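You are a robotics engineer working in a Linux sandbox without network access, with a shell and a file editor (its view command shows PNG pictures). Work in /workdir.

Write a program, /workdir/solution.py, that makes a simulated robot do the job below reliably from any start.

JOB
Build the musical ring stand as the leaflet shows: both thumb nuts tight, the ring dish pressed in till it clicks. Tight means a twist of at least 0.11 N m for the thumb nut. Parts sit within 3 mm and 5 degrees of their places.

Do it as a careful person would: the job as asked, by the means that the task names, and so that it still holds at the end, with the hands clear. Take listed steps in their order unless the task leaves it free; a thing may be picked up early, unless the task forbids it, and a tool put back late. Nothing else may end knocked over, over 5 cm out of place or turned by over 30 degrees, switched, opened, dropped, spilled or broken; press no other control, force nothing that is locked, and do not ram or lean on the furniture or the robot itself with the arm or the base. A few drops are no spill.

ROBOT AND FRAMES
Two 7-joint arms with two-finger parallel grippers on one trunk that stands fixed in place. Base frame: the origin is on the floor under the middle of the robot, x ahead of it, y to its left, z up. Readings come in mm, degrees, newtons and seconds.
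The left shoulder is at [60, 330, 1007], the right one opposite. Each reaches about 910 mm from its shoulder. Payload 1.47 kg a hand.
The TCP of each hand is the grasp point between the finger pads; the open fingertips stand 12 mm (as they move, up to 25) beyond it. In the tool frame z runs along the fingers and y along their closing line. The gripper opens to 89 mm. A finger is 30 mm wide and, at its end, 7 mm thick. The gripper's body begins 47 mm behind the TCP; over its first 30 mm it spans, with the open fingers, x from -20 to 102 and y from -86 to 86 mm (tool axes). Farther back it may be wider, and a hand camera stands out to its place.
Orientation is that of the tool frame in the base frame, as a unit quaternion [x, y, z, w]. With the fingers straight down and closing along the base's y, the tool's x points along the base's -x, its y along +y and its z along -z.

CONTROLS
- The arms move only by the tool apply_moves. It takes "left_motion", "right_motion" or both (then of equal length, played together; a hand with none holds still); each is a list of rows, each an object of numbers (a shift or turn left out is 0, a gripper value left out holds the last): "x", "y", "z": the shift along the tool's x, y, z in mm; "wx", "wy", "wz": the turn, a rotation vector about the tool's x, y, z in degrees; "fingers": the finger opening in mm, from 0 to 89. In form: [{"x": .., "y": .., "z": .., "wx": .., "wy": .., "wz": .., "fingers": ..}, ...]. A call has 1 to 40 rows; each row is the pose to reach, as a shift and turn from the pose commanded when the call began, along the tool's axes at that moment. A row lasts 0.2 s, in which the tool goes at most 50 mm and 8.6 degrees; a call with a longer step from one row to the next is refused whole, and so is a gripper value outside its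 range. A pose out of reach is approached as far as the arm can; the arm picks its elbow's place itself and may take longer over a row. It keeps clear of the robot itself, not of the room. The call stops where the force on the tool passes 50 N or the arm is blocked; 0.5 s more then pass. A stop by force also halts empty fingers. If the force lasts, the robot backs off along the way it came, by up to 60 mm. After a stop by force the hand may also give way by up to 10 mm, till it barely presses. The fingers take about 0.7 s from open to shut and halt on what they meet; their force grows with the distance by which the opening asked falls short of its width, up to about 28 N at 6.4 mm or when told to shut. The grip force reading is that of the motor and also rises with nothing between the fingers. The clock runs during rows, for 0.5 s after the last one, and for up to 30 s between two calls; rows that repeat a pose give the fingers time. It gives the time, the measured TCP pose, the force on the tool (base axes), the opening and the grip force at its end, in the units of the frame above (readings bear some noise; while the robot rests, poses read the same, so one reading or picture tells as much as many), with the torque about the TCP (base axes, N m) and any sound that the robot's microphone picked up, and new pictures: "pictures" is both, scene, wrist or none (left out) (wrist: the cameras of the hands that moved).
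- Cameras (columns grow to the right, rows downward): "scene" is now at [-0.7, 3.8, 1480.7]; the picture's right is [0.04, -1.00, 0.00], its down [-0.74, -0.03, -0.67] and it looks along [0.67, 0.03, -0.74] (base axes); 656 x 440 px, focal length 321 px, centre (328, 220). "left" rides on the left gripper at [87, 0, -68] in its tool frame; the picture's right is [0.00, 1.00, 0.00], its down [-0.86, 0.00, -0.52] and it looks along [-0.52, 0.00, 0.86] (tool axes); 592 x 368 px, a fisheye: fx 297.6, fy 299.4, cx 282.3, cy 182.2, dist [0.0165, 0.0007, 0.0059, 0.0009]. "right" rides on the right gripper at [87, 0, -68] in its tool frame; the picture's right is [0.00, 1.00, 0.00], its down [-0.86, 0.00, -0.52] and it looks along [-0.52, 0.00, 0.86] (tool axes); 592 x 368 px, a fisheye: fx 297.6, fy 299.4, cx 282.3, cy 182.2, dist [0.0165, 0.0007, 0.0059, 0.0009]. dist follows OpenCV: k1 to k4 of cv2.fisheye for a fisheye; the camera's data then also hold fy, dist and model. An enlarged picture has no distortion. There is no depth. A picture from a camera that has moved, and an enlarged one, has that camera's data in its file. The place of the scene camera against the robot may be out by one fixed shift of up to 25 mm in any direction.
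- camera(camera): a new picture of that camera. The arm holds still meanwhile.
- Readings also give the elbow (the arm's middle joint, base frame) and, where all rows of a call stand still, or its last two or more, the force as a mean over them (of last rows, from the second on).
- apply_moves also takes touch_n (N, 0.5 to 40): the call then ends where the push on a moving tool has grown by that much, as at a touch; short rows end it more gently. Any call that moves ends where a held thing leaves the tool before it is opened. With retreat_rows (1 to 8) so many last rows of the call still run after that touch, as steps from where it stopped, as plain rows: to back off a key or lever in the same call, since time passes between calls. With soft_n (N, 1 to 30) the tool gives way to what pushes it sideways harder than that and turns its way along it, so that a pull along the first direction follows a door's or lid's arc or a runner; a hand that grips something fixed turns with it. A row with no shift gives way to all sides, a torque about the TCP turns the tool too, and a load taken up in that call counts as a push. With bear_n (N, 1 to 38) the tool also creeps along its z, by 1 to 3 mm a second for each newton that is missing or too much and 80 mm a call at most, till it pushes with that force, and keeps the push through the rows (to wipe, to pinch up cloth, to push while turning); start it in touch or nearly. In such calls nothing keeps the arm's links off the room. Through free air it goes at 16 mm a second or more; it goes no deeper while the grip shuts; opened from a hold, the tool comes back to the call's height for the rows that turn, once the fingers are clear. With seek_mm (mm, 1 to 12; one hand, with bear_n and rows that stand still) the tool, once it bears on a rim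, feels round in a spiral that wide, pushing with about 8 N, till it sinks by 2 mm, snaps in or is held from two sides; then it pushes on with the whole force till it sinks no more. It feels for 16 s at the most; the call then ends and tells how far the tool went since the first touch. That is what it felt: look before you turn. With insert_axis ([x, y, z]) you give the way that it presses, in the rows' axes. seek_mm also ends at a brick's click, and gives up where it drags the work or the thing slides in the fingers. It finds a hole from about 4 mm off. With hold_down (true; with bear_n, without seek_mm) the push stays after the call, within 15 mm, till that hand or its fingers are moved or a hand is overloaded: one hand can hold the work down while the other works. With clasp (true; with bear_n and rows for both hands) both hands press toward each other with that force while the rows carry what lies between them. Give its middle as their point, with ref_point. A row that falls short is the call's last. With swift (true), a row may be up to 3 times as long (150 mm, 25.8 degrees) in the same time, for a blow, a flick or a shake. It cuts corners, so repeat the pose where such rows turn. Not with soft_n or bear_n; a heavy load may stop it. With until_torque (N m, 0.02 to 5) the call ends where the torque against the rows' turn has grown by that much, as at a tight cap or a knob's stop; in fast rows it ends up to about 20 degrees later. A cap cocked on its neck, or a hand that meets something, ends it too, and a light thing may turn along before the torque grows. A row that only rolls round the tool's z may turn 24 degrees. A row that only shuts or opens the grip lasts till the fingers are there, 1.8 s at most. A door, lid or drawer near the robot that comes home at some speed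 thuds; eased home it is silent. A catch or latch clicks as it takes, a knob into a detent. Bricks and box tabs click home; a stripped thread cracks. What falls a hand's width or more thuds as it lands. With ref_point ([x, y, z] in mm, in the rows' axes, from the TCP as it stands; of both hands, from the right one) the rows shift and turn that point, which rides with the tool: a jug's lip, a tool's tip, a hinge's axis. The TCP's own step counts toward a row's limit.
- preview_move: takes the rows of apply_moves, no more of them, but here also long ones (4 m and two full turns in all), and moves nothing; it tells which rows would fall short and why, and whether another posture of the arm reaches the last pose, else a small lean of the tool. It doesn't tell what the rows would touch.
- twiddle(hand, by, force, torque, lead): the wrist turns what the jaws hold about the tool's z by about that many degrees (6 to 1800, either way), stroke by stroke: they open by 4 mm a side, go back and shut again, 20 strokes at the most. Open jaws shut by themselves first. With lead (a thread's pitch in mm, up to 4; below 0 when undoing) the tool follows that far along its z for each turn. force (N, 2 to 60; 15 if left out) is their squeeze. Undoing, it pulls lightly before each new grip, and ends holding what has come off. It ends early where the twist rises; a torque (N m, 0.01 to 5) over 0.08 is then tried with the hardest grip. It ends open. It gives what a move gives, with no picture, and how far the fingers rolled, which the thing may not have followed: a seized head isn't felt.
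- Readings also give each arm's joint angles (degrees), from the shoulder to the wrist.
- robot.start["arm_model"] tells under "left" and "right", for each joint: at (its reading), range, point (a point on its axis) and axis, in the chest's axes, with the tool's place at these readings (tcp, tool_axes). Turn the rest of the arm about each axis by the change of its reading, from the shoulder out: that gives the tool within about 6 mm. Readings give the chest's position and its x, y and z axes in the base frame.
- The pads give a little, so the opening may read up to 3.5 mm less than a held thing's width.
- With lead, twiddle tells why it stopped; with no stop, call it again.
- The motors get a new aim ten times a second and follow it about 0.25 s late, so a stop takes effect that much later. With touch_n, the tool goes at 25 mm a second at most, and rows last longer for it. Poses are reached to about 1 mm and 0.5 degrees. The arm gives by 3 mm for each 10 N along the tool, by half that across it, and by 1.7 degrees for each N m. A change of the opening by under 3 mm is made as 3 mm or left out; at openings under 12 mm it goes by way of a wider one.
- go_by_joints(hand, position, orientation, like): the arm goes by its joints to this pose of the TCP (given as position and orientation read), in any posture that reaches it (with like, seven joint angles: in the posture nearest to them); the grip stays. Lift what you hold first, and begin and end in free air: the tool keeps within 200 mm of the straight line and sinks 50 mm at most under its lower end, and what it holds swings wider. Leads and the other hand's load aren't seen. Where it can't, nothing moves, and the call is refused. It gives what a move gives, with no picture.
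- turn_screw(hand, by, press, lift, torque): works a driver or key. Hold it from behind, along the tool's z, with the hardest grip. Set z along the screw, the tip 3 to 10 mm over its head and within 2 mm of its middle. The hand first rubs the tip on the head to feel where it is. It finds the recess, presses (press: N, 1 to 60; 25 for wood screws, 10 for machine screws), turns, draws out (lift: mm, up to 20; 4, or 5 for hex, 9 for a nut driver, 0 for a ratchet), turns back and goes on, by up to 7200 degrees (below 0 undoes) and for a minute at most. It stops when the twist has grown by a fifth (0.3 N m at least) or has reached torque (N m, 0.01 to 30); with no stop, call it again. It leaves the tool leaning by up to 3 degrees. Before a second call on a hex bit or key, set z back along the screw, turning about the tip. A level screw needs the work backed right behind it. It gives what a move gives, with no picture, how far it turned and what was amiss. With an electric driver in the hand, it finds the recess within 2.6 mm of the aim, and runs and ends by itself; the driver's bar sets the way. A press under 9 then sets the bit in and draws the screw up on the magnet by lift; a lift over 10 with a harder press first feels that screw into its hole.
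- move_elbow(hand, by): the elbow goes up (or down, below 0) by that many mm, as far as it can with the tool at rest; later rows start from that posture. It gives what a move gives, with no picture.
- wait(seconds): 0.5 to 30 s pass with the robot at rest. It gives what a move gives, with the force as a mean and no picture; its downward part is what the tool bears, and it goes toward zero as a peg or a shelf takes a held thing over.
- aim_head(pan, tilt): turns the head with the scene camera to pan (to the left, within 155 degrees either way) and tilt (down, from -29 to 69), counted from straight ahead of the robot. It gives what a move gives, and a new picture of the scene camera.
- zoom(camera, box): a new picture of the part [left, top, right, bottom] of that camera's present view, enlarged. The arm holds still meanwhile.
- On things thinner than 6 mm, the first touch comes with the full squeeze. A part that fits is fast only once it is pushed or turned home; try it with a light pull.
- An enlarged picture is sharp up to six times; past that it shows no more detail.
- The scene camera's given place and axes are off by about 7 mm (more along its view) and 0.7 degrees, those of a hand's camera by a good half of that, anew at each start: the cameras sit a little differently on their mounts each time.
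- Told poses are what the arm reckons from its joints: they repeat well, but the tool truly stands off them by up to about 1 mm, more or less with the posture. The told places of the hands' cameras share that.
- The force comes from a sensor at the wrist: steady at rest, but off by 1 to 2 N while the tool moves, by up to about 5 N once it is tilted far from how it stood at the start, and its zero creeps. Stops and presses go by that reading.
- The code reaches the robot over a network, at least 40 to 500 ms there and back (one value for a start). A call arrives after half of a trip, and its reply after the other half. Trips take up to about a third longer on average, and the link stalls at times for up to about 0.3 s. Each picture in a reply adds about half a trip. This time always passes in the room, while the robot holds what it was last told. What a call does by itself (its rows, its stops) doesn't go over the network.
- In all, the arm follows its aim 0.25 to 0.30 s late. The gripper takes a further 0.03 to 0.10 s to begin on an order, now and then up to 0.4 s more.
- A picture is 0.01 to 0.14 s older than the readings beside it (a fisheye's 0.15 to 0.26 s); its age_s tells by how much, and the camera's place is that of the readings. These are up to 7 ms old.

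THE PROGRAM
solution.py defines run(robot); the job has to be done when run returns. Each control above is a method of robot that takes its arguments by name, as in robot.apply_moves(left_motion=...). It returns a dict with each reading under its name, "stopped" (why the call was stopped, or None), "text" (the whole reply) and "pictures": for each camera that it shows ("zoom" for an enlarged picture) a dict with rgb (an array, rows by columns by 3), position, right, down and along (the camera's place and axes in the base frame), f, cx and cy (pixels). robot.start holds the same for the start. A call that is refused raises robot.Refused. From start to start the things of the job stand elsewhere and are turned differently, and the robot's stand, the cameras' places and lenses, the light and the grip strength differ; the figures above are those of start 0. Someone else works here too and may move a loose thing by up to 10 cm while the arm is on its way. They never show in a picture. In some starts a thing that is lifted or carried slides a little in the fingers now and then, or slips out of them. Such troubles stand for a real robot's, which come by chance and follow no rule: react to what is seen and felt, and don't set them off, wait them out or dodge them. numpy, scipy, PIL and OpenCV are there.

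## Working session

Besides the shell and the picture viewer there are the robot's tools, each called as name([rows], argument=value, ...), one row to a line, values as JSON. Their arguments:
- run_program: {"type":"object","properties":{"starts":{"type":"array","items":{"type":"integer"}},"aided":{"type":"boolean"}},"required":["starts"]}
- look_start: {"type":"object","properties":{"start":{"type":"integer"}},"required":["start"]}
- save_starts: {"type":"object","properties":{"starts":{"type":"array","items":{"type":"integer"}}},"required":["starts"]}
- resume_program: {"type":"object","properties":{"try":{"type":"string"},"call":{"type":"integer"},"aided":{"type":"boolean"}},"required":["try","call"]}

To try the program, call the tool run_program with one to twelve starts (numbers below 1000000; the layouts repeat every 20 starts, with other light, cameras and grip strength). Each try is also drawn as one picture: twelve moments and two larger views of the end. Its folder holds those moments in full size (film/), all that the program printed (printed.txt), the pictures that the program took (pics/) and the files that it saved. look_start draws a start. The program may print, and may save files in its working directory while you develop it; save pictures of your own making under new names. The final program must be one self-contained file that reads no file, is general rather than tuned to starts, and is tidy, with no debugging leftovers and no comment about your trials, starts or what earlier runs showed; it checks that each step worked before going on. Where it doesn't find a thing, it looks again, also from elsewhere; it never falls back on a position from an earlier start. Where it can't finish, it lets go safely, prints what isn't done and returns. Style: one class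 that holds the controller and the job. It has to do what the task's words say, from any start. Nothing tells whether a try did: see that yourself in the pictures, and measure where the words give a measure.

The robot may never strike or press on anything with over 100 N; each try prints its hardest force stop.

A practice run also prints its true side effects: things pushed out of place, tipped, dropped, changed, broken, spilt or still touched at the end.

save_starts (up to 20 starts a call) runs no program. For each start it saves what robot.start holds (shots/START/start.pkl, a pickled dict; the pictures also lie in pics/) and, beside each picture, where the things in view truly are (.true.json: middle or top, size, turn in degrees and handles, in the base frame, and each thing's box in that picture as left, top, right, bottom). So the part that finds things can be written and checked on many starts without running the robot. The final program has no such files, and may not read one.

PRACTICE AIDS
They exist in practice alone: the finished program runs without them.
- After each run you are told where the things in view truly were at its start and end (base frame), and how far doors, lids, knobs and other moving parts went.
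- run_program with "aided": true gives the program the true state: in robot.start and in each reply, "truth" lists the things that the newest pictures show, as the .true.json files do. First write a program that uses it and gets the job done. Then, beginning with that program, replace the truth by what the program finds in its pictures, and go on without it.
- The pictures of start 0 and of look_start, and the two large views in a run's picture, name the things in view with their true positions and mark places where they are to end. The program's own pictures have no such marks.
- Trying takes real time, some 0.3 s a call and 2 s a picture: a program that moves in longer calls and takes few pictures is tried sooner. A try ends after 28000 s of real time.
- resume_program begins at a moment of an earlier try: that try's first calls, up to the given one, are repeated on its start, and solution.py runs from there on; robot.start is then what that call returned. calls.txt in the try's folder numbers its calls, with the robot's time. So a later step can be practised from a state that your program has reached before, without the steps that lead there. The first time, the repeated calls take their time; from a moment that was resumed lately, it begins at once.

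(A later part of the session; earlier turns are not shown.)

```bash
cd /workdir; cat dev/p5_job.py | sed -n 1,420p
```

```text
CELL = 2.0
MAP_CORNER, MAP_SIZE = np.array([200.0, -800.0]), (500, 800)
COVER_HEIGHT = PLINTH_TOP + PILLAR_BODY
THREAD = 5.2
TWIST = 0.16
LEAN = 8.0
ATTEMPTS = 10
SEATS = {
    "movement": ([flat(0, 0, PLINTH_TOP)], SIDES, 13),
    "nut": ([flat(x, 0, PLINTH_TOP + EAR + THREAD) for x in STUDS], ROUND, 4),
    "pillar": ([flat(x, y, PLINTH_TOP - TENON) for x, y in CORNERS], (0, 90, 180, 270), TENON),
    "long pane": ([flat(0, y, PLINTH_TOP) for y in (-43, 43)], SIDES, PILLAR_BODY),
    "short pane": ([flat(x, 0, PLINTH_TOP, 90) for x in (-58, 58)], SIDES, PILLAR_BODY),
    "cover": ([flat(0, 0, COVER_HEIGHT)], SIDES, 13),
    "dish": ([flat(0, 0, PLINTH_TOP + 7.4)], range(0, 360, 15), COVER_HEIGHT + 22 - PLINTH_TOP - 7.4),
}
SURE = 0.8
LEVEL_SLACK = (2, 2, 0.5, 0, 0, 0.4)
FEELING = [(0, 0), (0, 0), (1, 1), (-1, -1), (1, -1), (-1, 1), (2.5, 0), (-2.5, 0), (0, 2.5), (0, -2.5)]
LARGE = ["plinth", "cover", "pane holder", "pillar holder"]
SMALL = ["movement", "nut 1", "nut 2", "dish"]
PARTS = LOOSE + [name for slots in RACKS.values() for name in slots]
ORDER = ["movement", "nut 1", "nut 2", *RACKS["pillar holder"], *RACKS["pane holder"], "cover", "dish"]


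def cells(points):
    """The cells of the height map that hold the points."""
    index = ((points[..., :2] - MAP_CORNER) / CELL).astype(int)
    return np.clip(index[..., 0], 0, MAP_SIZE[0] - 1), np.clip(index[..., 1], 0, MAP_SIZE[1] - 1)


def block(corner, other, low, high):
    """Points that fill the room between two corners on the table and two heights over it."""
    return np.mgrid[corner[0]:other[0]:5, corner[1]:other[1]:5, TABLE + low:TABLE + high + 1:5].reshape(3, -1).T


def widened(heights, margin):
    return cv2.dilate(heights, cv2.getStructuringElement(cv2.MORPH_ELLIPSE, (2 * round(margin / CELL) + 1,) * 2))


def headroom(heights, poses, points):
    """For each pose, the least height of the points over the map."""
    rooms = []
    for some in np.array_split(poses.astype(np.float32), len(poses) // 200 + 1):
        world = points.astype(np.float32) @ some[:, :3, :3].transpose(0, 2, 1) + some[:, None, :3, 3]
        rooms.append((world[..., 2] - heights[cells(world)]).min(axis=1))
    return np.concatenate(rooms)


def arm_headroom(heights, arm, joints):
    """For each row of joint angles, the least height of the wrist and the forearm over the map."""
    elbow, wrist = np.moveaxis(forward(arm, joints)[1][:, (3, 5)], 1, 0)
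    points = np.stack([wrist, 0.7 * wrist + 0.3 * elbow])
    return (points[..., 2] - 62 - widened(heights, 55)[cells(points)]).min(axis=0)


def elbow_room(heights):
    """How far each cell of the map is from the nearest thing on the table."""
    return CELL * ndimage.distance_transform_edt(heights <= TABLE)


def surface(shape):
    return np.vstack([shape["edges"][::2, :3], shape["faces"][::2, :3]])


def gap_between(one, other):
    """How far two poses differ, in mm and degrees."""
    step = untwist(inv(one) @ other)
    return norm(step[:3]), norm(step[3:])


class RingStandBuilder:
    """Drives the robot and builds the stand. A step that goes wrong raises RuntimeError and is tried afresh."""

    def __init__(self, robot):
        self.robot = robot
        self.mishaps = (RuntimeError, ValueError, LookupError, robot.Refused)
        self.state = dict(robot.start)
        chest = frame(self.state["chest position"], np.transpose(self.state["chest axes"]))
        self.arms = {hand: {"at": arm["at"], "range": np.array(arm["range"]), "point": apply(chest, arm["point"]),
                            "axis": np.array(arm["axis"]) @ chest[:3, :3].T,
                            "tool": chest @ frame(arm["tcp"], np.transpose(arm["tool_axes"]))}
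                     for hand, arm in self.state["arm_model"].items()}
        self.aim = {hand: self.tool(hand) for hand in HANDS}
        self.lenses = {hand: self.state["pictures"][hand] for hand in HANDS}
        self.mounts = {hand: MOUNT for hand in HANDS}
        self.whites = {}
        self.table_corner = np.array([330.0, -600.0])
        self.surroundings = np.full(MAP_SIZE, TABLE, np.float32)
        self.mapped = False
        self.grasps = {kind: [dict(grasp) for grasp in grasps] for kind, grasps in GRASPS.items()}
        self.loose = {}
        self.seated = {}
        self.fast = set()
        self.lost = set()
        self.last_seen = {}
        self.held = None
        self.worker = "right"

    # Moving

    def call(self, control, **arguments):
        reply = getattr(self.robot, control)(**arguments)
        self.state.update({"heard": None, **reply})
        return reply

    def tool(self, hand):
        return frame(self.state[hand + "_position"], Rotation.from_quat(self.state[hand + "_orientation"]).as_matrix())

    def follow(self, hand, waypoints, step=45.0, hold=0, fingers=None, **options):
        """Takes the tool through the poses. Tells whether it came to the last of them."""
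        path, last = [], self.aim[hand]
        for pose in waypoints:
            change = untwist(inv(last) @ pose)
            count = int(np.ceil(max(norm(change[:3]) / step, norm(change[3:]) / 7.5, 0.01)))
            path += [last @ twist(change * (k + 1) / count) for k in range(count)]
            last = pose
        path += [last] * hold
        for first in range(0, len(path), 22):
            steps = [untwist(inv(self.aim[hand]) @ pose) for pose in path[first:first + 22]]
            if not self.play(hand, steps, fingers, **options):
                return False
        return True

    def play(self, hand, steps, fingers=None, **options):
        """Plays rows of shifts and turns, and keeps track of the commanded pose. Tells whether all were played."""
        rows = [dict(zip(("x", "y", "z", "wx", "wy", "wz"), step.tolist())) for step in steps]
        if fingers is not None and not self.holds(hand):
            rows[0]["fingers"] = float(fingers)
        stopped = self.call("apply_moves", **{hand + "_motion": rows}, **options)["stopped"]
        goal = self.aim[hand] @ twist(steps[-1])
        shift, swing = gap_between(goal, self.tool(hand))
        arrived = not stopped and shift < 12 + 0.6 * norm(self.state[hand + "_ft_force"]) and swing < 4
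        self.aim[hand] = goal if arrived else self.tool(hand)
        self.check_hold(hand)
        return arrived

    def correct_aim(self, hand, tool):
        """Draws the tracked command toward where the resting tool is, allowing for the arm's coarse steps."""
        error, coarseness = untwist(inv(self.aim[hand]) @ tool), np.repeat((0.5, 0.25), 3)
        self.aim[hand] = self.aim[hand] @ twist(error - np.clip(error, -coarseness, coarseness) / 2)

    def roll(self, hand, angle, step=20.0, **options):
        steps = np.linspace(np.zeros(6), np.r_[np.zeros(5), angle], int(abs(angle) / step) + 2)
        return self.play(hand, [*steps[1:], steps[-1]], **options)

    def grip(self, hand, opening):
        self.call("apply_moves", **{hand + "_motion": [{"fingers": float(min(opening, 89))}]})

    def holds(self, hand):
        return bool(self.held) and self.held["hand"] == hand

    def check_hold(self, hand):
        if self.holds(hand) and (self.state[hand + "_opening"] + 1 < 0.5 * self.held["width"]
                                 or "left the tool" in str(self.state["stopped"])):
            self.lose(self.held["name"], "slipped out of the fingers")

    def lose(self, name, reason):
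        """Gives a part up for lost near its last known place, and breaks off the step."""
        self.last_seen[name] = self.parts()[name]
        if name != "plinth" and name not in self.fast:
            self.lost.add(name)
            self.seated.pop(name, None)
            self.loose.pop(name, None)
        if self.held and self.held["name"] == name:
            self.held = None
        raise RuntimeError(f"the {name} {reason}")

    def swing_to(self, hand, pose):
        """Goes to a pose by the joints, into a posture that leaves them room."""
        joints = solve(self.arms[hand], pose[None])[0][0]
        self.call("go_by_joints", hand=hand, position=pose[:3, 3].tolist(), like=joints.tolist(),
                  orientation=Rotation.from_matrix(pose[:3, :3]).as_quat().tolist())
        self.aim[hand] = pose if gap_between(pose, self.tool(hand))[0] < 4 else self.tool(hand)
        self.check_hold(hand)

    def way_to(self, hand, goal, opening):
        """Poses that lead over all that is in the way: as straight as the arm can, turning as its joints would."""
        arm, start = self.arms[hand], self.aim[hand]
        now, end = np.array(self.state[hand + "_joint angles"]), solve(arm, goal[None])[0][0]
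        shares = np.linspace(0, 1, 41)[:, None]
        swung = forward(arm, now + shares * (end - now))[0]
        swung[0], swung[-1] = start, goal
        straight = start[:3, 3] + shares * (goal[:3, 3] - start[:3, 3])
        points = [hand_shape(opening)["fine"], hand_shape(opening)["coarse"]]
        if self.holds(hand):
            points.append(apply(self.held["pose"], surface(model(self.held["name"]))))
        heights, ways = np.maximum(widened(self.height_map(foreign=False), 20), self.surroundings), []
        for bend in (0, 0.5, 1):
            path = swung.copy()
            path[:, :3, 3] = straight + bend * (swung[:, :3, 3] - straight)
            joints, strain = solve(arm, path)
            lacking = np.maximum(12 - headroom(heights, path, np.vstack(points)),
                                 -arm_headroom(self.height_map(), arm, joints) * np.isfinite(strain))
            path[:, 2, 3] = np.maximum(path[:, 2, 3], (path[:, 2, 3] + lacking)[lacking > 0].max(initial=0))
            ways.append((np.isinf(solve(arm, path)[1]).sum(), bend, path))
            if ways[-1][0] == 0:
                break
        count = np.clip(np.ceil(max(norm(goal[:3, 3] - start[:3, 3]) / 42, np.abs(end - now).max() / 12)), 2, 40)
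        return list(min(ways)[2][np.linspace(0, 40, int(count) + 1).round().astype(int)])

    def travel(self, hand, goal, fingers=None):
        way = self.way_to(hand, goal, round(max(fingers or 0, self.state[hand + "_opening"])))
        if not self.follow(hand, [way[0], *way, way[-1], goal], hold=2, fingers=fingers):
            self.follow(hand, [raised(self.aim[hand], max(0, TABLE + 260 - self.aim[hand][2, 3]))])
            self.swing_to(hand, raised(goal, max(0, TABLE + 200 - goal[2, 3])))
            if not self.follow(hand, [goal], hold=2, fingers=fingers):
                raise RuntimeError(f"the {hand} hand could not get to its place")

    def park(self, hand):
        """Takes a hand to its own side, from where its camera looks at the work."""
        pose = frame((500, 370 * HANDS[hand], TABLE + 290), downward(-90 * HANDS[hand], -15))
        if gap_between(self.aim[hand], pose)[0] > 5:
            self.travel(hand, pose, fingers=89)
        if self.is_contorted(hand):
            with contextlib.suppress(self.robot.Refused):
                self.swing_to(hand, pose)

    def is_contorted(self, hand):
        """Whether the upper arm has rolled so far that the joints may run into their limits."""
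        return abs(self.state[hand + "_joint angles"][2]) > 70

    def hover(self, hand, name, tool, opening):
        """Brings a hand, alone over the work, to where it waits before going to a part, and measures that anew."""
        self.park(other_hand(hand))
        if self.is_contorted(hand):
            self.park(hand)
        self.travel(hand, hovering(tool), fingers=min(89, opening))
        self.look(hand, name)

    # Seeing

    def parts(self):
        """The pose of each part whose place is known."""
        poses = {**self.loose, **{name: self.loose["plinth"] @ seat for name, seat in self.seated.items()
                                  if "plinth" in self.loose}}
        if self.held:
            poses[self.held["name"]] = self.aim[self.held["hand"]] @ self.held["pose"]
        return poses

    def looks_of(self, name):
        """A part's model; that of the plinth takes in all that is built onto it."""
        if name != "plinth" or not self.seated:
            return model(name)
        pieces = [(model(name), np.eye(4))] + [(model(other), seat) for other, seat in self.seated.items()]
        return {**model(name), **joined(pieces), "twins": np.eye(4)[None], "sketches": {}}

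    def picture(self, hand, points, margin, least=0.0):
        """An enlarged picture of the points from a hand's camera, with a margin and a least width in mm."""
        lens = self.lenses[hand]
        local = apply(inv(self.aim[hand] @ self.mounts[hand]), points)
        aside = norm(local[:, :2], axis=1)
        pixels = local[:, :2] * (lens["f"] * np.arctan2(aside, local[:, 2]) / np.maximum(aside, 1e-6))[:, None]
        middle = (pixels.max(axis=0) + pixels.min(axis=0)) / 2 + (lens["cx"], lens["cy"])
        size = np.array(lens["rgb"].shape[1::-1])
        scale = lens["f"] / norm(local, axis=1).mean()
        half = np.clip(max(np.ptp(pixels, axis=0).max() / 2 + margin * scale, least * scale / 2), 45, 160)
        middle = np.clip(middle, (half, 30), size - (half, 30))
        tall = min(half, middle[1], size[1] - middle[1])
        box = np.r_[middle - (half, tall), middle + (half, tall)].round().astype(int).tolist()
        shot = self.call("zoom", camera=hand, box=box)["pictures"]["zoom"]
        told = Rotation.from_matrix(np.transpose([shot["right"], shot["down"], shot["along"]])).as_matrix()
        tool = frame(shot["position"], told) @ inv(MOUNT)
        self.correct_aim(hand, tool)
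        image = cv2.GaussianBlur(shot["rgb"].astype(np.float32), (0, 0), 0.8)
        grain = np.median(np.hypot(*(norm(cv2.Sobel(image, cv2.CV_32F, dx, 1 - dx, scale=0.125), axis=2) for dx in (0, 1))))
        if hand not in self.whites:
            red, green, blue = np.moveaxis(image, 2, 0)
            self.whites[hand] = np.median(image[(green > 60) & (red - blue < 0.33 * red)], axis=0)
        hands = [(hand_shape(round(self.state[side + "_opening"]), side != hand), tool if side == hand else self.aim[side], 1.5)
                 for side in HANDS]
        return {"hand": hand, "tool": tool, "camera": tool @ self.mounts[hand], "f": shot["f"],
                "centre": np.array([shot["cx"], shot["cy"]]) - 0.5, "image": image / np.float32(np.clip(grain, 0.8, 2.5)),
                "colours": colour_maps(image, self.whites[hand]), "edge maps": {}, "hands": hands, "screens": hands}

    def screened(self, view, *apart):
        """The view with all known parts but some as things that may hide others."""
        apart += tuple(self.seated) if "plinth" in apart else ()
        parts = [(model(name), pose, 0.4) for name, pose in self.parts().items() if name not in apart]
        return {**view, "screens": view["hands"] + parts}

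    def calibrate(self, hand):
        """Finds how the camera sits on its hand, from the look of the fingers. Tells whether they showed."""
        views = []
        for opening in (89, 50, 20):
            self.grip(hand, opening)
            shape = fingers_shape(self.state[hand + "_opening"])
            view = self.picture(hand, apply(self.aim[hand], shape["edges"][:, :3]), 11)
            views.append({**view, "camera": MOUNT, "screens": [], "shape": shape})
        pose = sweep(shape, [np.eye(4)], views[-1:], grid(12, 0.5, *MOUNT[:3, :2].T), 0.6)[0]
        pose, _ = fit(None, pose, views, (2, 2, 4, 0, 0, 0), 3, MOUNT)
        pose, share = fit(None, pose, views, (4, 4, 4, 1, 1, 1), 2, pose @ MOUNT)
        if share > 0.35:
            self.mounts[hand] = inv(pose) @ MOUNT
        return share > 0.35

    def overview(self, hand, x, y):
        """A picture straight down on a piece of the table."""
        self.travel(hand, camera_over(x, y, 490, 28), fingers=89)
        return self.picture(hand, ring(275, TABLE, x + 20, y), 0)

    def survey(self, offset):
        """Checks that the known parts are where they were, and finds the others and the room about them."""
        views = []
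        for hand, side in HANDS.items():
            self.park(other_hand(hand))
            views += [self.overview(hand, 620 + offset[0], y * side + offset[1]) for y in (125, 375)]
        self.take_stock(views)
        for name in sorted(self.missing(), key=lambda name: name not in self.lost):
            self.track_down(name, views, offset / 2)
        if "plinth" not in self.loose:
            raise RuntimeError("the plinth is not to be seen")
        if not self.missing():
            self.map_surroundings(views)

    def take_stock(self, views):
        for name, pose in list(self.loose.items()):
            others = [self.screened(view, name) for view in views]
            if verify(self.looks_of(name), pose, others, (1.5, 1.5, 0.5, 0, 0, 1))[0] < 0.6:
                self.last_seen[name] = self.loose.pop(name)
        for name in LOOSE:
            if name == "movement" and not self.mapped and set(LARGE) <= set(self.loose):
                self.find_table_corner(views)
                self.map_surroundings(views)
            if name in self.missing() and name not in self.lost:
                self.detect(name, views)
            if name in RACKS and name in self.loose:
                self.read_rack(name, views)

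    def missing(self):
        return [name for name in PARTS if name not in self.loose and name not in self.seated]

    def search(self, name, views, places, upset, hints=()):
        """How surely the views show a part at one of the places, and its pose, turned as it was if it can be."""
        kind, views = self.looks_of(name), [self.screened(view, name) for view in views]
        places = places[self.open_table(places)]
        sureness, pose = recognise(kind, views, self.open_table, places, upset, hints)
        if name in LARGE and name in self.last_seen and pose[:3, 0] @ self.last_seen[name][:3, 0] < 0:
            pose = pose @ flat(0, 0, 0, 180)
        return sureness, pose

    def detect(self, name, views):
        """Searches the whole table for a part in any of its ways of resting. Tells whether it was found."""
        sureness, pose = self.search(name, views, block((330, -600), (930, 540), 20, 20), False)
        if sureness > SURE:
            self.loose[name] = pose
        return sureness > SURE

    def read_rack(self, rack, views):
        """Finds which way round a holder stands and which of the missing parts are in it."""
        views, trials = [self.screened(view) for view in views], []
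        wanted = {name: slot for name, slot in RACKS[rack].items() if name in self.missing() and name not in self.lost}
        for yaw in SIDES:
            holder = self.loose[rack] @ flat(0, 0, 0, yaw)
            seen = {name: verify(model(name), holder @ slot, views, (1, 1, 0.5, 0, 0, 1)) for name, slot in wanted.items()}
            trials.append((sum(max(0.3, sureness) for sureness, _ in seen.values()), holder, seen))
        _, self.loose[rack], seen = max(trials, key=lambda trial: trial[0])
        self.loose.update({name: pose for name, (sureness, pose) in seen.items() if sureness > 0.4})

    def track_down(self, name, views, offset):
        """Looks closely for a missing part where it was last, and then where the table shows something like it."""
        middle = model(name)["middle"]
        if name in self.last_seen and self.hunt(name, apply(self.last_seen[name], middle) + offset):
            return
        self.hunt(name, apply(self.search(name, views, block((330, -600), (930, 540), 5, 95), True)[1], middle))

    def viewpoints(self, hand, spot):
        """Up to three poses of the tool from which its camera sees a spot from different sides."""
        poses = np.array([camera_on(spot, 300, downward(yaw, tilt)) for yaw in ROUND for tilt in (0, 15, 30, 45, 60)])
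        costs = solve(self.arms[hand], poses)[1]
        shape, chosen = hand_shape(89), []
        costs[headroom(widened(self.height_map(), 20), poses, np.vstack([shape["fine"], shape["coarse"]])) < 15] = np.inf
        sights = poses[:, :3, :3] @ MOUNT[:3, 2]
        while len(chosen) < 3 and np.isfinite(costs).any():
            apart = norm(sights[:, None] - sights[chosen], axis=2).min(axis=1) if chosen else -norm(sights[:, :2], axis=1)
            chosen.append((costs - 4 * apart).argmin())
            costs[chosen] = np.inf
        return poses[chosen]

    def hunt(self, name, spot):
        """Looks for a part from several sides of a spot, however it has fallen. Tells whether it was found."""
        hand, spot, views = "left" if spot[1] > 0 else "right", np.r_[spot[:2], TABLE + 25], []
        self.park(other_hand(hand))
        for pose in self.viewpoints(hand, spot):
            self.travel(hand, pose, fingers=89)
            views.append(self.picture(hand, ring(130, spot[2], *spot[:2]), 0))
        return len(views) > 1 and self.identify(name, views, spot)

    def identify(self, name, views, spot):
        """Searches close views of a spot for a part, also in its seats and its holder. Tells whether it was found."""
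        hints = [self.loose[rack] @ slot for rack in RACKS for other, slot in RACKS[rack].items()
                 if rack in self.loose and kind_of(other) == kind_of(name)]
        hints += list(self.loose["plinth"] @ self.open_seats(name)) if "plinth" in self.loose and kind_of(name) in SEATS else []
        hints = [hint for hint in hints + [self.last_seen.get(name, np.eye(4))] if norm(hint[:3, 3] - spot) < 150]
        hints = distinct(model(name), np.array(hints), 3) if hints else ()
        sureness, pose = self.search(name, views, block(spot[:2] - 150, spot[:2] + 150, 5, 125), True, hints)
        if sureness > SURE:
            self.lost.discard(name)
            seat = self.seat_at(name, pose)
            if seat is None:
                self.loose[name] = righted(self.looks_of(name), pose)
            else:
                self.seated[name] = seat
        return sureness > SURE

    def open_table(self, points):
        return (points[:, :2] > self.table_corner + 4).all(axis=1) & (self.surroundings[cells(points)] <= TABLE)

    def seat_at(self, name, pose):
        """The open seat that a part at a pose has fallen into, if any."""
        if kind_of(name) not in SEATS or "plinth" not in self.loose:
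            return None
        twins = inv(self.loose["plinth"]) @ pose @ model(name)["twins"]
        for seat, depth in itertools.product(self.open_seats(name), (0, 2, 4) if kind_of(name) == "nut" else (0,)):
            shift, swing = gap_between(raised(seat, -depth), twins[np.einsum("nij,ij->n", twins[:, :3, :3], seat[:3, :3]).argmax()])
            if shift < 2.5 and swing < 4.2:
                return raised(seat, -depth)
        return None
```

```bash
cd /workdir; cat dev/p5_job.py | sed -n 420,720p
```

```text
        return None

    def find_table_corner(self, views):
        views = [self.screened(view) for view in views]
        front = table_edge(views, 0, range(560, 330, -2), (-280, 400))
        right = table_edge(views, 1, range(-260, -640, -2), (500, 900))
        self.table_corner = np.array([front or 330, right or -600])

    def map_surroundings(self, views):
        """Notes what stands behind and beside the parts (the leaflet, other work) as walls to keep off."""
        marks, long_marks = np.zeros((2, *MAP_SIZE), np.uint8)
        for view in views:
            signs = (outlines(view)[:2].sum(axis=0) > 0.8) | ndimage.binary_erosion(view["colours"][WHITE] > 0.5, iterations=2)
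            labels, _ = ndimage.label(signs & unexplained(self.screened(view), 10), np.ones((3, 3)))
            spans = np.array([0] + [max(side.stop - side.start for side in sides) for sides in ndimage.find_objects(labels)])
            for layer, least in ((marks, 15), (long_marks, 190)):
                rows, columns = np.nonzero(spans[labels] > least)
                layer[cells(on_level(view, np.c_[columns, rows], TABLE))] = 1
        x, y = MAP_CORNER[:, None, None] + CELL * np.indices(MAP_SIZE)
        behind = np.maximum.accumulate(long_marks * (x > 780) * (y > self.table_corner[1] + 25), axis=0) | (x > 960)
        if self.missing():
            behind = cv2.morphologyEx(behind, cv2.MORPH_OPEN, np.ones((1, 65)))
        beside = np.maximum.accumulate(marks * (y > 500) * (x > self.table_corner[0] + 25), axis=1) | (y > 660)
        leaning = np.minimum(behind * 20 + 5 * CELL * np.cumsum(behind, axis=0), 280)
        self.surroundings = widened(np.float32(TABLE + np.maximum(leaning, beside * 150)), 6)
        self.mapped = True
        if not self.missing():
            nearest = np.min([apply(pose, model(name)["middle"])[:2] for name, pose in self.loose.items()], axis=0)
            self.table_corner = np.where(self.table_corner == (330, -600), nearest - 20, self.table_corner)

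    def refine(self, name, view):
        """Fits a part that stands about where it was last seen. Tells whether it is in view."""
        kind, pose, view = self.looks_of(name), self.loose[name], self.screened(view, name)
        upright, lean = abs(pose[2, 2]) > 0.9, 0 if is_resting(kind, pose) else 1.5
        swivel = 0 if kind_of(name) == "nut" and upright else 3
        if upright and lean:
            pose, share = locate(kind, pose, [view], (3, 3, 0.5, lean, lean / 3, swivel), pose)
        else:
            pose, share = locate(kind, pose, [view], (3, 3, 0.5, lean, lean, swivel), frame(apply(pose, kind["middle"])))
        best = (share + 0.4 * colour_agreement(kind, pose, view), pose)
        if best[0] < 0.8 and name == "plinth":
            self.last_seen[name] = self.loose[name]
            elsewhere = self.search(name, [view], block(pose[:2, 3] - 130, pose[:2, 3] + 130, 20, 20), False)
            best = max(best, elsewhere, key=lambda entry: entry[0])
        if best[0] > 0.7:
            self.loose[name] = best[1]
        return best[0] > 0.7

    def look(self, hand, name, margin=18):
        """Takes a close picture of a part and measures it anew."""
        view = self.picture(hand, apply(self.loose[name], self.looks_of(name)["corners"]), margin, 160)
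        if not self.refine(name, view):
            self.lose(name, "is not where it was")
        return view

    def stereo(self, hand, name):
        """The tool's pose, and pictures of the plinth and a part from both hands, brought into agreement.

        They are matched on the plinth or, while the cover in the hand hides that, on the cover.
        """
        stand = self.looks_of("plinth")
        points = np.vstack([apply(self.loose["plinth"], stand["corners"]), apply(self.parts()[name], model(name)["corners"])])
        far, near = (self.picture(side, points, 8) for side in (other_hand(hand), hand))
        if not self.refine("plinth", far):
            self.lose("plinth", "is not where it was")
        if self.held and name == "cover":
            self.gauge_held(near["tool"], [self.screened(near, name)])
            from_near = near["tool"] @ self.held["pose"]
            from_far, share = locate(model(name), from_near, [self.screened(far, name)], LEVEL_SLACK, frame(from_near[:3, 3]))
        else:
            from_far = self.loose["plinth"]
            from_near, share = locate(stand, from_far, [self.screened(near, "plinth")], LEVEL_SLACK, from_far)
        if share < 0.5:
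            return near["tool"], [self.screened(far, name)]
        mend = from_near @ inv(from_far)
        self.loose["plinth"], far["camera"] = mend @ self.loose["plinth"], mend @ far["camera"]
        return near["tool"], [self.screened(view, name) for view in (near, far)]

    def gauge_held(self, tool, views):
        """Measures how the held part sits in the fingers. Tells whether the views show it."""
        kind, pose = model(self.held["name"]), tool @ self.held["pose"]
        across, axes = 0.7 if views[0]["hand"] == self.held["hand"] else 1.9, pose @ self.held["contact"]
        found, share = locate(kind, pose, views, (3, across, 3, 1, 4, 1.9), axes)
        if share < 0.6:
            wider = locate(kind, pose, views, (5, across, 5, 1, 10, 4 if self.held["name"] == "cover" else 1.9), axes)
            found, share = wider if wider[1] > share + 0.1 else (found, share)
        if share > 0.4:
            self.held["pose"] = inv(tool) @ found
        return share > 0.4

    # Planning

    def height_map(self, *apart, foreign=True):
        """How high things stand over each cell of the table, leaving out some parts and the one in the hand."""
        heights = self.surroundings.copy() if foreign else np.full(MAP_SIZE, TABLE, np.float32)
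        solids = [apply(pose, corners) for name, pose in self.parts().items() for corners in model(name)["solids"]
                  if name not in apart and not (self.held and self.held["name"] == name)]
        layer = np.zeros_like(heights)
        for corners in sorted(solids, key=lambda corners: corners[:, 2].max()):
            cv2.fillConvexPoly(layer, cv2.convexHull(np.int32(np.c_[cells(corners)][:, ::-1])), corners[:, 2].max())
        return np.maximum(heights, layer)

    def rate(self, name, poses, grasps, rise=0.0):
        """The cost of each grasp of a part at each of the poses, for each hand; infinite where it can't be done."""
        heights = self.height_map(name)
        fine, coarse = widened(heights, 3), widened(heights, 7)
        tools = poses[:, None] @ np.array([grasp["pose"] for grasp in grasps])
        room = np.full(tools.shape[:2], -1.0)
        for k, grasp in enumerate(grasps):
            opening = min(89, round(grasp["width"]) + GAPE)
            shape, closed = hand_shape(opening), backed(tools[:, k], fingertip(opening) - fingertip(grasp["width"]))
            free = closed[:, 2, 2] < -0.1
            free[free] = headroom(fine, closed[free], shape["fine"]) > 1
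            room[free, k] = np.minimum(*(headroom(coarse, backed(tools[free, k], back), shape["coarse"]) for back in (0, 30))) - 4
        costs = np.full((*room.shape, len(HANDS)), np.inf)
        for k, hand in enumerate(HANDS):
            arm, chosen = self.arms[hand], tools[room > 0]
            joints, strain = solve(arm, chosen)
            strain = np.maximum(strain, solve(arm, raised(chosen, rise) if rise else hovering(chosen), joints)[1])
            strain[arm_headroom(heights, arm, joints) < 0] = np.inf
            across = np.maximum(0, -HANDS[hand] * chosen[:, 1, 3]) / 300
            like_other_view = np.maximum(0, -HANDS[hand] * chosen[:, 1, 0] - 0.5) * 2 * (rise > 0)
            costs[room > 0, k] = strain + across + like_other_view + 2 / (room[room > 0] + 3)
        return costs + np.array([grasp["cost"] for grasp in grasps])[:, None] / 2

    def bounded(self, heights):
        """A height map in which all is taken that lies near the table's edges or out of easy reach."""
        x, y = MAP_CORNER[:, None, None] + CELL * np.indices(MAP_SIZE)
        inside = (x > self.table_corner[0] + 20) & (y > self.table_corner[1] + 20) & (x < 800) & (y < 500)
        return np.where(inside, heights, np.float32(TABLE + 300))

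    def free_places(self, name, reserved=None):
        """Poses in which a part can be put down, spread over the free parts of the table."""
        kind, heights = model(name), self.bounded(self.height_map(name))
        if reserved is not None:
            cv2.fillConvexPoly(heights, cv2.convexHull(np.int32(np.c_[cells(reserved)][:, ::-1])), TABLE + 40)
        x, y = MAP_CORNER[:, None, None] + CELL * np.indices(MAP_SIZE)
        merit = np.minimum(elbow_room(heights), 80)
        merit = np.where((merit > 22) & (x < 720) & (y < 450), merit - np.hypot(x - 520, y) / 10, -np.inf)
        poses = []
        for _ in range(12):
            best = np.unravel_index(merit.argmax(), MAP_SIZE)
            if np.isfinite(merit[best]):
                poses += [flat(x[best], y[best], 0, yaw) @ rest for rest, _ in kind["rests"][:2] for yaw in ROUND]
                merit[np.hypot(x - x[best], y - y[best]) < 60] = -np.inf
        poses = np.array(poses).reshape(-1, 4, 4)
        poses = poses[headroom(widened(heights, 10), poses, surface(kind)) > -0.5]
        return np.concatenate([poses, *(self.leaning_places(name, rack) for rack in RACKS if "pane" in name and rack in self.loose)])

    def leaning_places(self, name, rack):
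        """Poses of a pane that stands on the table on one of its edges and leans on the side of a holder."""
        kind, (length, width, height) = model(name), model(rack)["corners"].max(axis=0)
        foot = width + 2.5 + height * np.tan(np.radians(LEAN))
        poses = np.array([self.loose[rack] @ flat(0, 0, 0, side) @ frame((along, -foot, 0), turn(X, -LEAN)) @ flat(0, 0, -TABLE, yaw) @ rest
                          for side in SIDES for along in np.linspace(30 - length, length - 30, 6) for yaw in SIDES
                          for rest, _ in kind["rests"][2:]])
        steady = (poses[:, 2] @ np.r_[kind["middle"], 1]) - TABLE < 1.6 * height
        return poses[steady & (headroom(widened(self.bounded(self.height_map(name, rack)), 8), poses, surface(kind)) > -2)]

    def route(self, name, *wishes):
        """Like cheapest_way; where the usual grasps won't do, it adds the best makeshift ones."""
        grasps = self.grasps[kind_of(name)]
        plan = self.cheapest_way(name, grasps, *wishes)
        if plan is None and "pane" in name:
            self.loose[name] = self.loose[name] @ model(name)["twins"][2]
            plan = self.cheapest_way(name, grasps, *wishes)
        if plan is None:
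            others, points = makeshift_grasps(kind_of(name)), surface(model(name))
            costs = self.rate(name, self.loose[name][None], others)[0].min(axis=1)
            usable = [others[k] for k in np.argsort(costs) if np.isfinite(costs[k]) and encloses(others[k], points)]
            plan = self.cheapest_way(name, grasps + usable[:60], *wishes) if usable else None
        return plan

    def cheapest_way(self, name, grasps, goals, penalties, rise, final, reserved):
        """The first transfer (hand, grasp, pose, whether that is a goal) on the cheapest way to one of the goals."""
        start = self.rate(name, self.loose[name][None], grasps)[0]
        poses, costs = goals, self.rate(name, goals, grasps, rise) + np.reshape(penalties, (-1, 1, 1))
        if final:
            costs[:, [not grasp["final"] for grasp in grasps]] = np.inf
        if (start + costs).min() > 3.5 and name != "plinth":
            places = self.free_places(name, reserved)
            rates, between = self.rate(name, places, grasps), np.full((len(places), 1, 1), np.inf)
            for _ in range(3):
                onward = np.concatenate([costs, rates + between]).min(axis=0)
                between = 2.5 + (rates + onward).min(axis=(1, 2), keepdims=True, initial=np.inf)
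            poses, costs = np.concatenate([goals, places]), np.concatenate([costs, rates + between])
        best = np.unravel_index((start + costs).argmin(), costs.shape)
        if not np.isfinite((start + costs)[best]):
            return None
        return list(HANDS)[best[2]], grasps[best[1]], poses[best[0]], best[0] < len(goals)

    # Handling

    def take(self, name, hand, grasp):
        """Picks a part up. Tells False if a close look shows it so far off that the plan no longer holds."""
        planned = self.loose[name]
        self.hover(hand, name, planned @ grasp["pose"], grasp["width"] + GAPE)
        shift, swing = gap_between(planned, self.loose[name])
        if shift > 8 or swing > 8:
            return False
        tool = raised(self.loose[name] @ grasp["pose"], -grasp["dive"])
        self.follow(hand, [backed(tool, 45), backed(tool, 32)], hold=1)
        self.follow(hand, [backed(tool, 4)], step=5, touch_n=5)
        if gap_between(self.aim[hand], tool)[0] < 6:
            self.follow(hand, [tool], step=2, hold=1, touch_n=4)
        reached = gap_between(self.aim[hand], tool)[0] < 2.5
        if reached:
            self.grip(hand, 0)
        if not (reached and 0.5 * grasp["width"] < self.state[hand + "_opening"] + 1 < grasp["width"] + 4):
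            grasp["cost"] += 1
            self.let_go(hand, grasp["width"])
            self.lose(name, "did not come between the fingers")
        origin = self.loose.pop(name)
        self.held = {"name": name, "hand": hand, "width": grasp["width"], "pose": inv(tool) @ origin,
                     "contact": grasp["contact"], "origin": origin, "grasp": grasp}
        self.follow(hand, [raised(self.aim[hand], 22)], step=7)
        return True

    def let_go(self, hand, width):
        self.held = None
        self.grip(hand, width + GAPE)
        clear = raised(backed(self.aim[hand], 30), 6)
        self.follow(hand, [clear], step=10)
        self.follow(hand, [raised(backed(clear, 15), 50)], hold=2)

    def lower(self, hand, goal, force=4.0):
        """Lowers the tool till it touches, at most a little past the goal. Gives how far above the goal it ends."""
        if self.aim[hand][2, 3] < goal[2, 3] + 4 or self.follow(hand, [raised(goal, 3)], step=4, touch_n=force):
            self.follow(hand, [raised(goal, -2.5)], step=1.2, hold=1, touch_n=force)
        return self.tool(hand)[2, 3] - goal[2, 3]

    def set_down(self, pose, outcome=None):
        """Puts the held part down in a pose, from which it may settle into another."""
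        hand, name, width = (self.held[key] for key in ("hand", "name", "width"))
        self.travel(hand, raised(pose @ inv(self.held["pose"]), 18))
        view = self.picture(hand, apply(self.parts()[name], model(name)["corners"]), 12, 80)
        self.gauge_held(view["tool"], [self.screened(view, name)])
        goal = pose @ inv(self.held["pose"])
        self.follow(hand, [raised(goal, 14)], step=10, hold=1)
        self.lower(hand, goal, 3)
        self.loose[name] = pose if outcome is None else outcome
        self.let_go(hand, width)
        self.look(hand, name)

    def put_back(self):
        if self.held:
            self.set_down(self.held["origin"])

    def bring(self, name, goals, penalties=0.0, rise=0.0, final=True, reserved=None):
        """Gets a part into a hand that can take it to one of the goals, by way of the table if need be."""
        if self.held and self.held["name"] == name and self.held["grasp"]["final"] >= final:
            costs = self.rate(name, goals, [self.held["grasp"]], rise)[:, 0, list(HANDS).index(self.held["hand"])]
            if np.isfinite(costs).any():
                return goals[costs.argmin()]
        self.put_back()
        if name not in self.loose:
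            raise RuntimeError(f"the {name} is not to be seen")
        for _ in range(8):
            wishes = (goals, penalties, rise, final, reserved)
            plan = self.route(name, *wishes)
            if plan is None:
                if reserved is None and self.make_room(name, wishes) or name not in LARGE and self.drag(name):
                    continue
                break
            hand, grasp, pose, arrives = plan
            if self.take(name, hand, grasp):
                if arrives:
                    return pose
                self.set_down(pose)
        raise RuntimeError(f"found no way to handle the {name}")

    def put_aside(self, name, reserved):
        """Moves a part to a free place outside the reserved outline."""
        places = self.free_places(name, reserved)
        self.set_down(self.bring(name, places, 2.5 * (places[:, 2, 2] < 0.9), final=False, reserved=reserved))

    def topple(self, name):
        """Lays a nut that stands on its head on its side, by letting it go on its rim, tilted past its balance."""
        places, rim = self.free_places(name), frame((10.4, 0, 27))
        lying = places[np.abs(places[:, 2, 2]) < 0.5]
        tilted = raised(lying @ rim @ frame(rotation=turn(Y, 37)) @ inv(rim), -2.4)
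        pose = self.bring(name, tilted, final=False)
        self.set_down(pose, lying[norm(tilted - pose, axis=(1, 2)).argmin()])

    def make_room(self, name, wishes):
        """Deals with a neighbour that hems a part in: its like is used first, a small part is put aside."""
        middles = {other: apply(pose, model(other)["middle"]) for other, pose in self.loose.items()}
        reserved = ring(130, TABLE, *middles[name][:2])
        for distance, other in sorted((norm(middle - middles[name]), other) for other, middle in middles.items()):
            alike = kind_of(other) == kind_of(name) and other not in SMALL
            if not (0 < distance < 125 and (alike or other in SMALL)):
                continue
            pose = self.loose.pop(other)
            is_in_the_way = self.route(name, *wishes) is not None
            self.loose[other] = pose
            if is_in_the_way and alike and self.route(other, *wishes):
                self.loose[name], self.loose[other] = self.loose[other], self.loose[name]
                return True
            if is_in_the_way and not alike and self.route(other, self.free_places(other, reserved), 0, 0, False, reserved):
                self.put_aside(other, reserved)
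                return True
```

```bash
cd /workdir; cat dev/p5_job.py | sed -n 720,990p
```

```text
                return True
        return False

    def way_to_drag(self, name):
        """The hand, its pose with shut fingertips on a part, and the shift that leaves the part the most room."""
        heights, points = self.height_map(name), apply(self.loose[name], surface(model(name)))
        middle, shape = points.mean(axis=0), hand_shape(0)
        shifts = np.array([[frame(turn(Z, way) @ X * length) for length in range(0, 181, 10)] for way in range(0, 360, 15)])
        moves = shifts.reshape(-1, 4, 4)
        slides = headroom(-widened(-heights, 3), moves, points) > -4
        merit = np.minimum(elbow_room(self.bounded(heights))[cells(points + moves[:, None, :3, 3])].min(axis=1), 60)
        merit = (merit - np.abs(norm(moves[:, :3, 3], axis=1) - 30) / 8).reshape(shifts.shape[:2])
        slides &= (points[:, :2].min(axis=0) + moves[:, :2, 3] > np.minimum(self.table_corner + 20, points[:, :2].min(axis=0) - 1)).all(axis=1)
        fine, coarse, options = widened(heights, 2), widened(heights, 7), []
        for aside, yaw, tilt in itertools.product(grid(15 * ("pane" in name), 15), ROUND, (0, 20)):
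            under = points[norm((points - middle - aside)[:, :2], axis=1) < 10]
            tips = apply(frame(rotation=downward(yaw, tilt)), finger_plate(15.8, 0, 1, fingertip(0), 3.9))
            if len(under):
                tool = frame(np.r_[(middle + aside)[:2], under[:, 2].max()] - tips[tips[:, 2] < tips[:, 2].min() + 0.5].mean(axis=0), downward(yaw, tilt))
                free = slides & (headroom(fine, moves @ tool, shape["fine"][::2]) > 0.5) & (headroom(coarse, moves @ tool, shape["coarse"][::2]) > 8)
                scores = np.where(np.logical_and.accumulate(free.reshape(merit.shape), axis=1), merit, -np.inf)[:, 1:]
                options.append((scores.max() - norm(aside) / 3 - tilt / 4, tool, shifts[:, 1:].reshape(-1, 4, 4)[scores.argmax()]))
        best = (-np.inf,)
        for (score, tool, shift), hand in itertools.product(options, HANDS):
            if score > best[0]:
                joints, strain = solve(self.arms[hand], np.array([tool, shift @ tool, hovering(tool)]))
                if arm_headroom(heights, self.arms[hand], joints).min() > 0:
                    best = max(best, (score - 10 * strain.max(), hand, tool, shift), key=lambda option: option[0])
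        return best[1:]

    def drag(self, name):
        """Slides a part that can't be grasped into the open, with the fingertips on it. Tells whether there was a way."""
        planned, way = self.loose[name], self.way_to_drag(name)
        if not way:
            return False
        hand, tool, shift = way
        self.hover(hand, name, tool, 40)
        tool = frame(apply(self.loose[name], model(name)["middle"]) - apply(planned, model(name)["middle"])) @ tool
        self.follow(hand, [raised(tool, 30)], hold=2, fingers=0)
        if self.lower(hand, tool) < 8:
            self.follow(hand, [self.aim[hand]], hold=3, bear_n=7)
            self.follow(hand, [shift @ self.aim[hand]], step=4, hold=2, bear_n=7)
        self.aim[hand] = self.tool(hand)
        self.follow(hand, [raised(self.aim[hand], 50)], step=15)
        self.last_seen[name] = shift @ self.loose.pop(name)
        self.lost.add(name)
        if not self.hunt(name, apply(self.last_seen[name], model(name)["middle"])):
            raise RuntimeError(f"the {name} is not to be seen")
        return True

    # The job

    def reach_to(self, poses):
        """How far poses lie from the farther shoulder."""
        return np.max([norm(poses[..., :2, 3] - arm["point"][0][:2], axis=-1) for arm in self.arms.values()], axis=0)

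    def place_plinth(self):
        """Brings the plinth to where both arms can work on it with room about it, after clearing small parts from there."""
        self.put_back()
        now = self.loose["plinth"]
        small = [name for name in SMALL if name in self.loose]
        goals = np.array([now] + [flat(x, y, TABLE, heading(now) + yaw) for yaw in range(-90, 90, 15)
                                  for x in range(400, 700, 12) for y in range(-150, 151, 12)])
        base = np.mgrid[-75:76:6, -60:61:6, :1].reshape(3, -1).T
        margins = ((goals[:, None, :2, 3] + base[:, :2] @ goals[:, :2, :2].transpose(0, 2, 1)) - self.table_corner).min(axis=(1, 2))
        fixed = self.height_map("plinth", *small)
        free = (margins > 12) & (headroom(widened(fixed, 14), goals, base) > -1)
        free[0] = is_resting(model("plinth"), now)
        goals, margins, reach = goals[free], margins[free], self.reach_to(goals[free])
        blocking = {name: headroom(widened(self.height_map(*(set(self.loose) - {name})), 36), goals, base) < -1 for name in small}
        stays = (goals == now).all(axis=(1, 2))
        costs = (0.3 * np.maximum(reach, 585) + np.maximum(reach, 620) - 0.3 * np.minimum(margins, 100) - 20 * stays
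                 + 0.03 * norm(goals[:, :2, 3] - now[:2, 3], axis=1) - 8 * goals[:, :3, 0] @ now[:3, 0]
                 + sum(blocked * ~stays * (5 if "nut" in name else 25) for name, blocked in blocking.items())
                 + sum(7 * (headroom(widened(fixed, gap), goals, base) < -1) for gap in (25, 40, 60)))
        best = costs.argmin()
        if stays[best]:
            return
        reserved = apply(goals[best], box(-100, 100, -85, 85, 0, 0))
        for name in small:
            if blocking[name][best]:
                self.put_aside(name, reserved)
        self.set_down(self.bring("plinth", goals[best][None], rise=60))

    def open_seats(self, name):
        """The places in the plinth's frame where a part may still go, in each of its turns."""
        seats, yaws, _ = SEATS[kind_of(name)]
        taken = [pose[:2, 3] for other, pose in self.seated.items() if kind_of(other) == kind_of(name)]
        return np.array([seat @ flat(0, 0, 0, yaw) for seat in seats for yaw in yaws
                         if all(norm(seat[:2, 3] - spot) > 10 for spot in taken)])

    def tool_at(self, seat):
        """The pose of the tool that puts the held part on a seat."""
        return self.loose["plinth"] @ seat @ inv(self.held["pose"])

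    def line_up(self, seat, height):
        """Brings the held part to a height straight over its seat, going by both hands' cameras."""
        hand = self.held["hand"]
        for _ in range(4):
            if not self.gauge_held(*self.stereo(hand, self.held["name"])):
                raise RuntimeError(f"the {self.held['name']} does not sit in the fingers as it should")
            goal = raised(self.tool_at(seat), height)
            shift, swing = gap_between(self.aim[hand], goal)
            level = raised(goal, max(0, self.aim[hand][2, 3] - goal[2, 3]))
            self.follow(hand, [level, level, goal], step=25, hold=2)
            if shift < 2 and swing < 1.5:
                return
        raise RuntimeError(f"the {self.held['name']} does not come to rest over its place")

    def build_in(self, name):
        """Puts a part in its place, makes it fast if it is a nut or the dish, and checks how it sits."""
        if name in self.seated:
            for hand in HANDS:
                self.park(hand)
        else:
            self.seated[name], self.worker = self.put_in(name), self.held["hand"]
            self.let_go(self.worker, self.held["width"])
        if name not in self.fast and kind_of(name) in ("nut", "dish"):
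            (self.press_home if name == "dish" else self.screw_down)(self.worker, name)
            self.fast.add(name)
            self.let_go(self.worker, 21)
        self.inspect(self.worker, name)

    def put_in(self, name):
        """Takes a part to a seat and lowers it into that, a little to the side after each landing on a rim."""
        if kind_of(name) == "nut" and name in self.loose and self.loose[name][2, 2] < -0.7:
            self.topple(name)
        entry, plinth = SEATS[kind_of(name)][2], self.loose["plinth"]
        seat = inv(plinth) @ self.bring(name, plinth @ self.open_seats(name), rise=entry + 25)
        hand = self.held["hand"]
        self.park(other_hand(hand))
        self.travel(hand, raised(self.tool_at(seat), self.looks_of("plinth")["corners"][:, 2].max() + 12 - seat[2, 3]))
        for x, y in FEELING:
            self.line_up(seat @ flat(x, y, 0), entry + 4)
            goal = self.tool_at(seat @ flat(x, y, 0))
            if self.lower(hand, goal, 8) < np.clip(entry / 2, 2.3, 6):
                return seat
            self.follow(hand, [raised(self.aim[hand], goal[2, 3] + entry + 4 - self.aim[hand][2, 3])], step=10, hold=2)
        raise RuntimeError(f"the {name} does not go in")

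    def over(self, hand, name, height, opening):
        """The pose of an upright tool, turned as it is now, with its fingertips at a height of a part's axis."""
        return frame(apply(self.parts()[name], (height + fingertip(opening)) * Z), downward(heading(self.aim[hand]) + 180))

    def press_home(self, hand, name):
        """Presses on the dish at both sides of its cone, a little harder each time, till it clicks."""
        self.park(hand)
        self.travel(hand, self.over(hand, name, 135, 27), fingers=27)
        self.inspect(hand, name, 5)
        self.follow(hand, [self.over(hand, name, 128, 27)], hold=2)
        idle = self.state[hand + "_ft_force"][2]
        if self.lower(hand, self.over(hand, name, 79, 27), 5) > 5:
            raise RuntimeError("the fingers do not get down to the dish")
        for _ in range(14):
            self.follow(hand, [raised(self.aim[hand], -2)], hold=1)
            if any(sound in str(self.state["heard"]) for sound in ("snap", "click")):
                return self.follow(hand, [self.over(hand, name, 100, 27)], step=6)
            if self.state[hand + "_ft_force"][2] - idle > 34:
                break
        raise RuntimeError("the dish does not click")

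    def regrip_nut(self, hand, name):
        """Opens the fingers, winds the wrist back, measures the nut and takes it again. Gives the idle twist."""
        arm = self.arms[hand]
        self.grip(hand, 21 + GAPE)
        self.roll(hand, -135 - self.state[hand + "_joint angles"][6] * (arm["axis"][6] @ arm["tool"][:3, 2]))
        view = self.look(hand, "plinth", 8)
        pose, share = fit(model(name), self.parts()[name], [self.screened(view, name)], (0, 0, 2, 0, 0, 0), 2)
        if share < 0.3:
            self.lose(name, "is not on its stud")
        self.seated[name] = inv(self.loose["plinth"]) @ pose
        self.follow(hand, [self.over(hand, name, 19, 21)], step=10, hold=3)
        idle = self.state[hand + "_ft_torque"][2]
        self.grip(hand, 0)
        return idle

    def screw_down(self, hand, name):
        """Runs a nut down its stud and tightens it, pressing all the while so that the plinth can't turn along."""
        self.travel(hand, self.over(hand, name, 40, 21), fingers=21 + GAPE)
        for _ in range(24):
            self.regrip_nut(hand, name)
            self.follow(hand, [raised(self.aim[hand], -1.7)])
            if not self.roll(hand, 270, 15, until_torque=0.09) and self.seated[name][2, 3] < PLINTH_TOP + EAR + 1.6:
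                if self.tighten(hand, self.regrip_nut(hand, name)):
                    return
        raise RuntimeError(f"the {name} does not get tight")

    def tighten(self, hand, idle):
        """Turns the gripped nut by small steps. Tells whether it took the twist that makes it tight."""
        self.follow(hand, [raised(self.aim[hand], -2.3)], hold=1)
        peak = 0.0
        for _ in range(30):
            self.roll(hand, 2)
            now = self.state[hand + "_ft_torque"][2] - idle
            peak = max(peak, now)
            if now >= TWIST or now < peak - 0.03 > 0.1:
                return True
        return False

    def inspect(self, hand, name, tolerance=2.8):
        """Checks that a part shows in its place, and not clearly better somewhere near it."""
        views = self.stereo(hand, name)[1]
        seat = self.parts()[name]
        in_place = fit(model(name), seat, views, np.full(6, 0.5), 1.2)[1]
        pose, share = fit(model(name), seat, views, (2, 2, 3, 2, 2, 2), 3)
        shift, swing = gap_between(seat, pose)
        if max(share, in_place) < 0.4 or share > in_place + 0.13 and (shift > tolerance or swing > 4.5):
            self.lose(name, "does not sit in its place")

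    def get_ready(self):
        """Turns the hands so that their fingers show against the table, and calibrates the cameras."""
        for hand in ("right", "left"):
            self.swing_to(hand, camera_over(600, 220 * HANDS[hand], 420, 50))
        for hand, side in HANDS.items():
            for x, y in ((600, 220), (650, 300), (560, 150), (650, 150)):
                self.follow(hand, [camera_over(x, y * side, 420, 50)], hold=2)
                if self.calibrate(hand):
                    break
            else:
                raise RuntimeError(f"the {hand} camera does not show its fingers")

    def lift_hands(self):
        """Raises both hands clear of the work, with nothing in them but a part that was picked up."""
        for hand in HANDS:
            if not self.holds(hand) and self.state[hand + "_opening"] < 89 - GAPE:
                self.grip(hand, self.state[hand + "_opening"] + GAPE)
            self.follow(hand, [raised(self.aim[hand], max(0, TABLE + 200 - self.aim[hand][2, 3]))], step=20)

    def persist(self, step, *arguments):
        """Does a step. After a mishap it looks over the table anew, each time from elsewhere, and tries again."""
        for attempt in range(ATTEMPTS):
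            try:
                if attempt:
                    self.lift_hands()
                if attempt % 2 == 0:
                    self.put_back()
                if not self.held and (attempt or not self.loose):
                    self.survey(turn(Z, 140 * attempt) @ X * 40 * min(attempt, 1))
                return step(*arguments)
            except self.mishaps as mishap:
                print(f"Trouble: {mishap}.")
        raise RuntimeError("too many mishaps")

    def stand_clear(self):
        """Puts down what is still held and takes both hands away."""
        for step in (self.lift_hands, self.put_back, *(functools.partial(self.park, hand) for hand in HANDS)):
            try:
                step()
            except self.mishaps as mishap:
                print(f"Trouble: {mishap}.")

    def build(self):
        remaining = list(ORDER)
        try:
            self.get_ready()
            self.persist(self.place_plinth)
            while remaining:
                self.persist(self.build_in, remaining[0])
                remaining.pop(0)
            print("The ring stand is built: both nuts are tight and the dish has clicked in.")
        except self.mishaps as mishap:
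            print(f"Giving up: {mishap}. Not done: {', '.join(remaining)}.")
        self.stand_clear()
```

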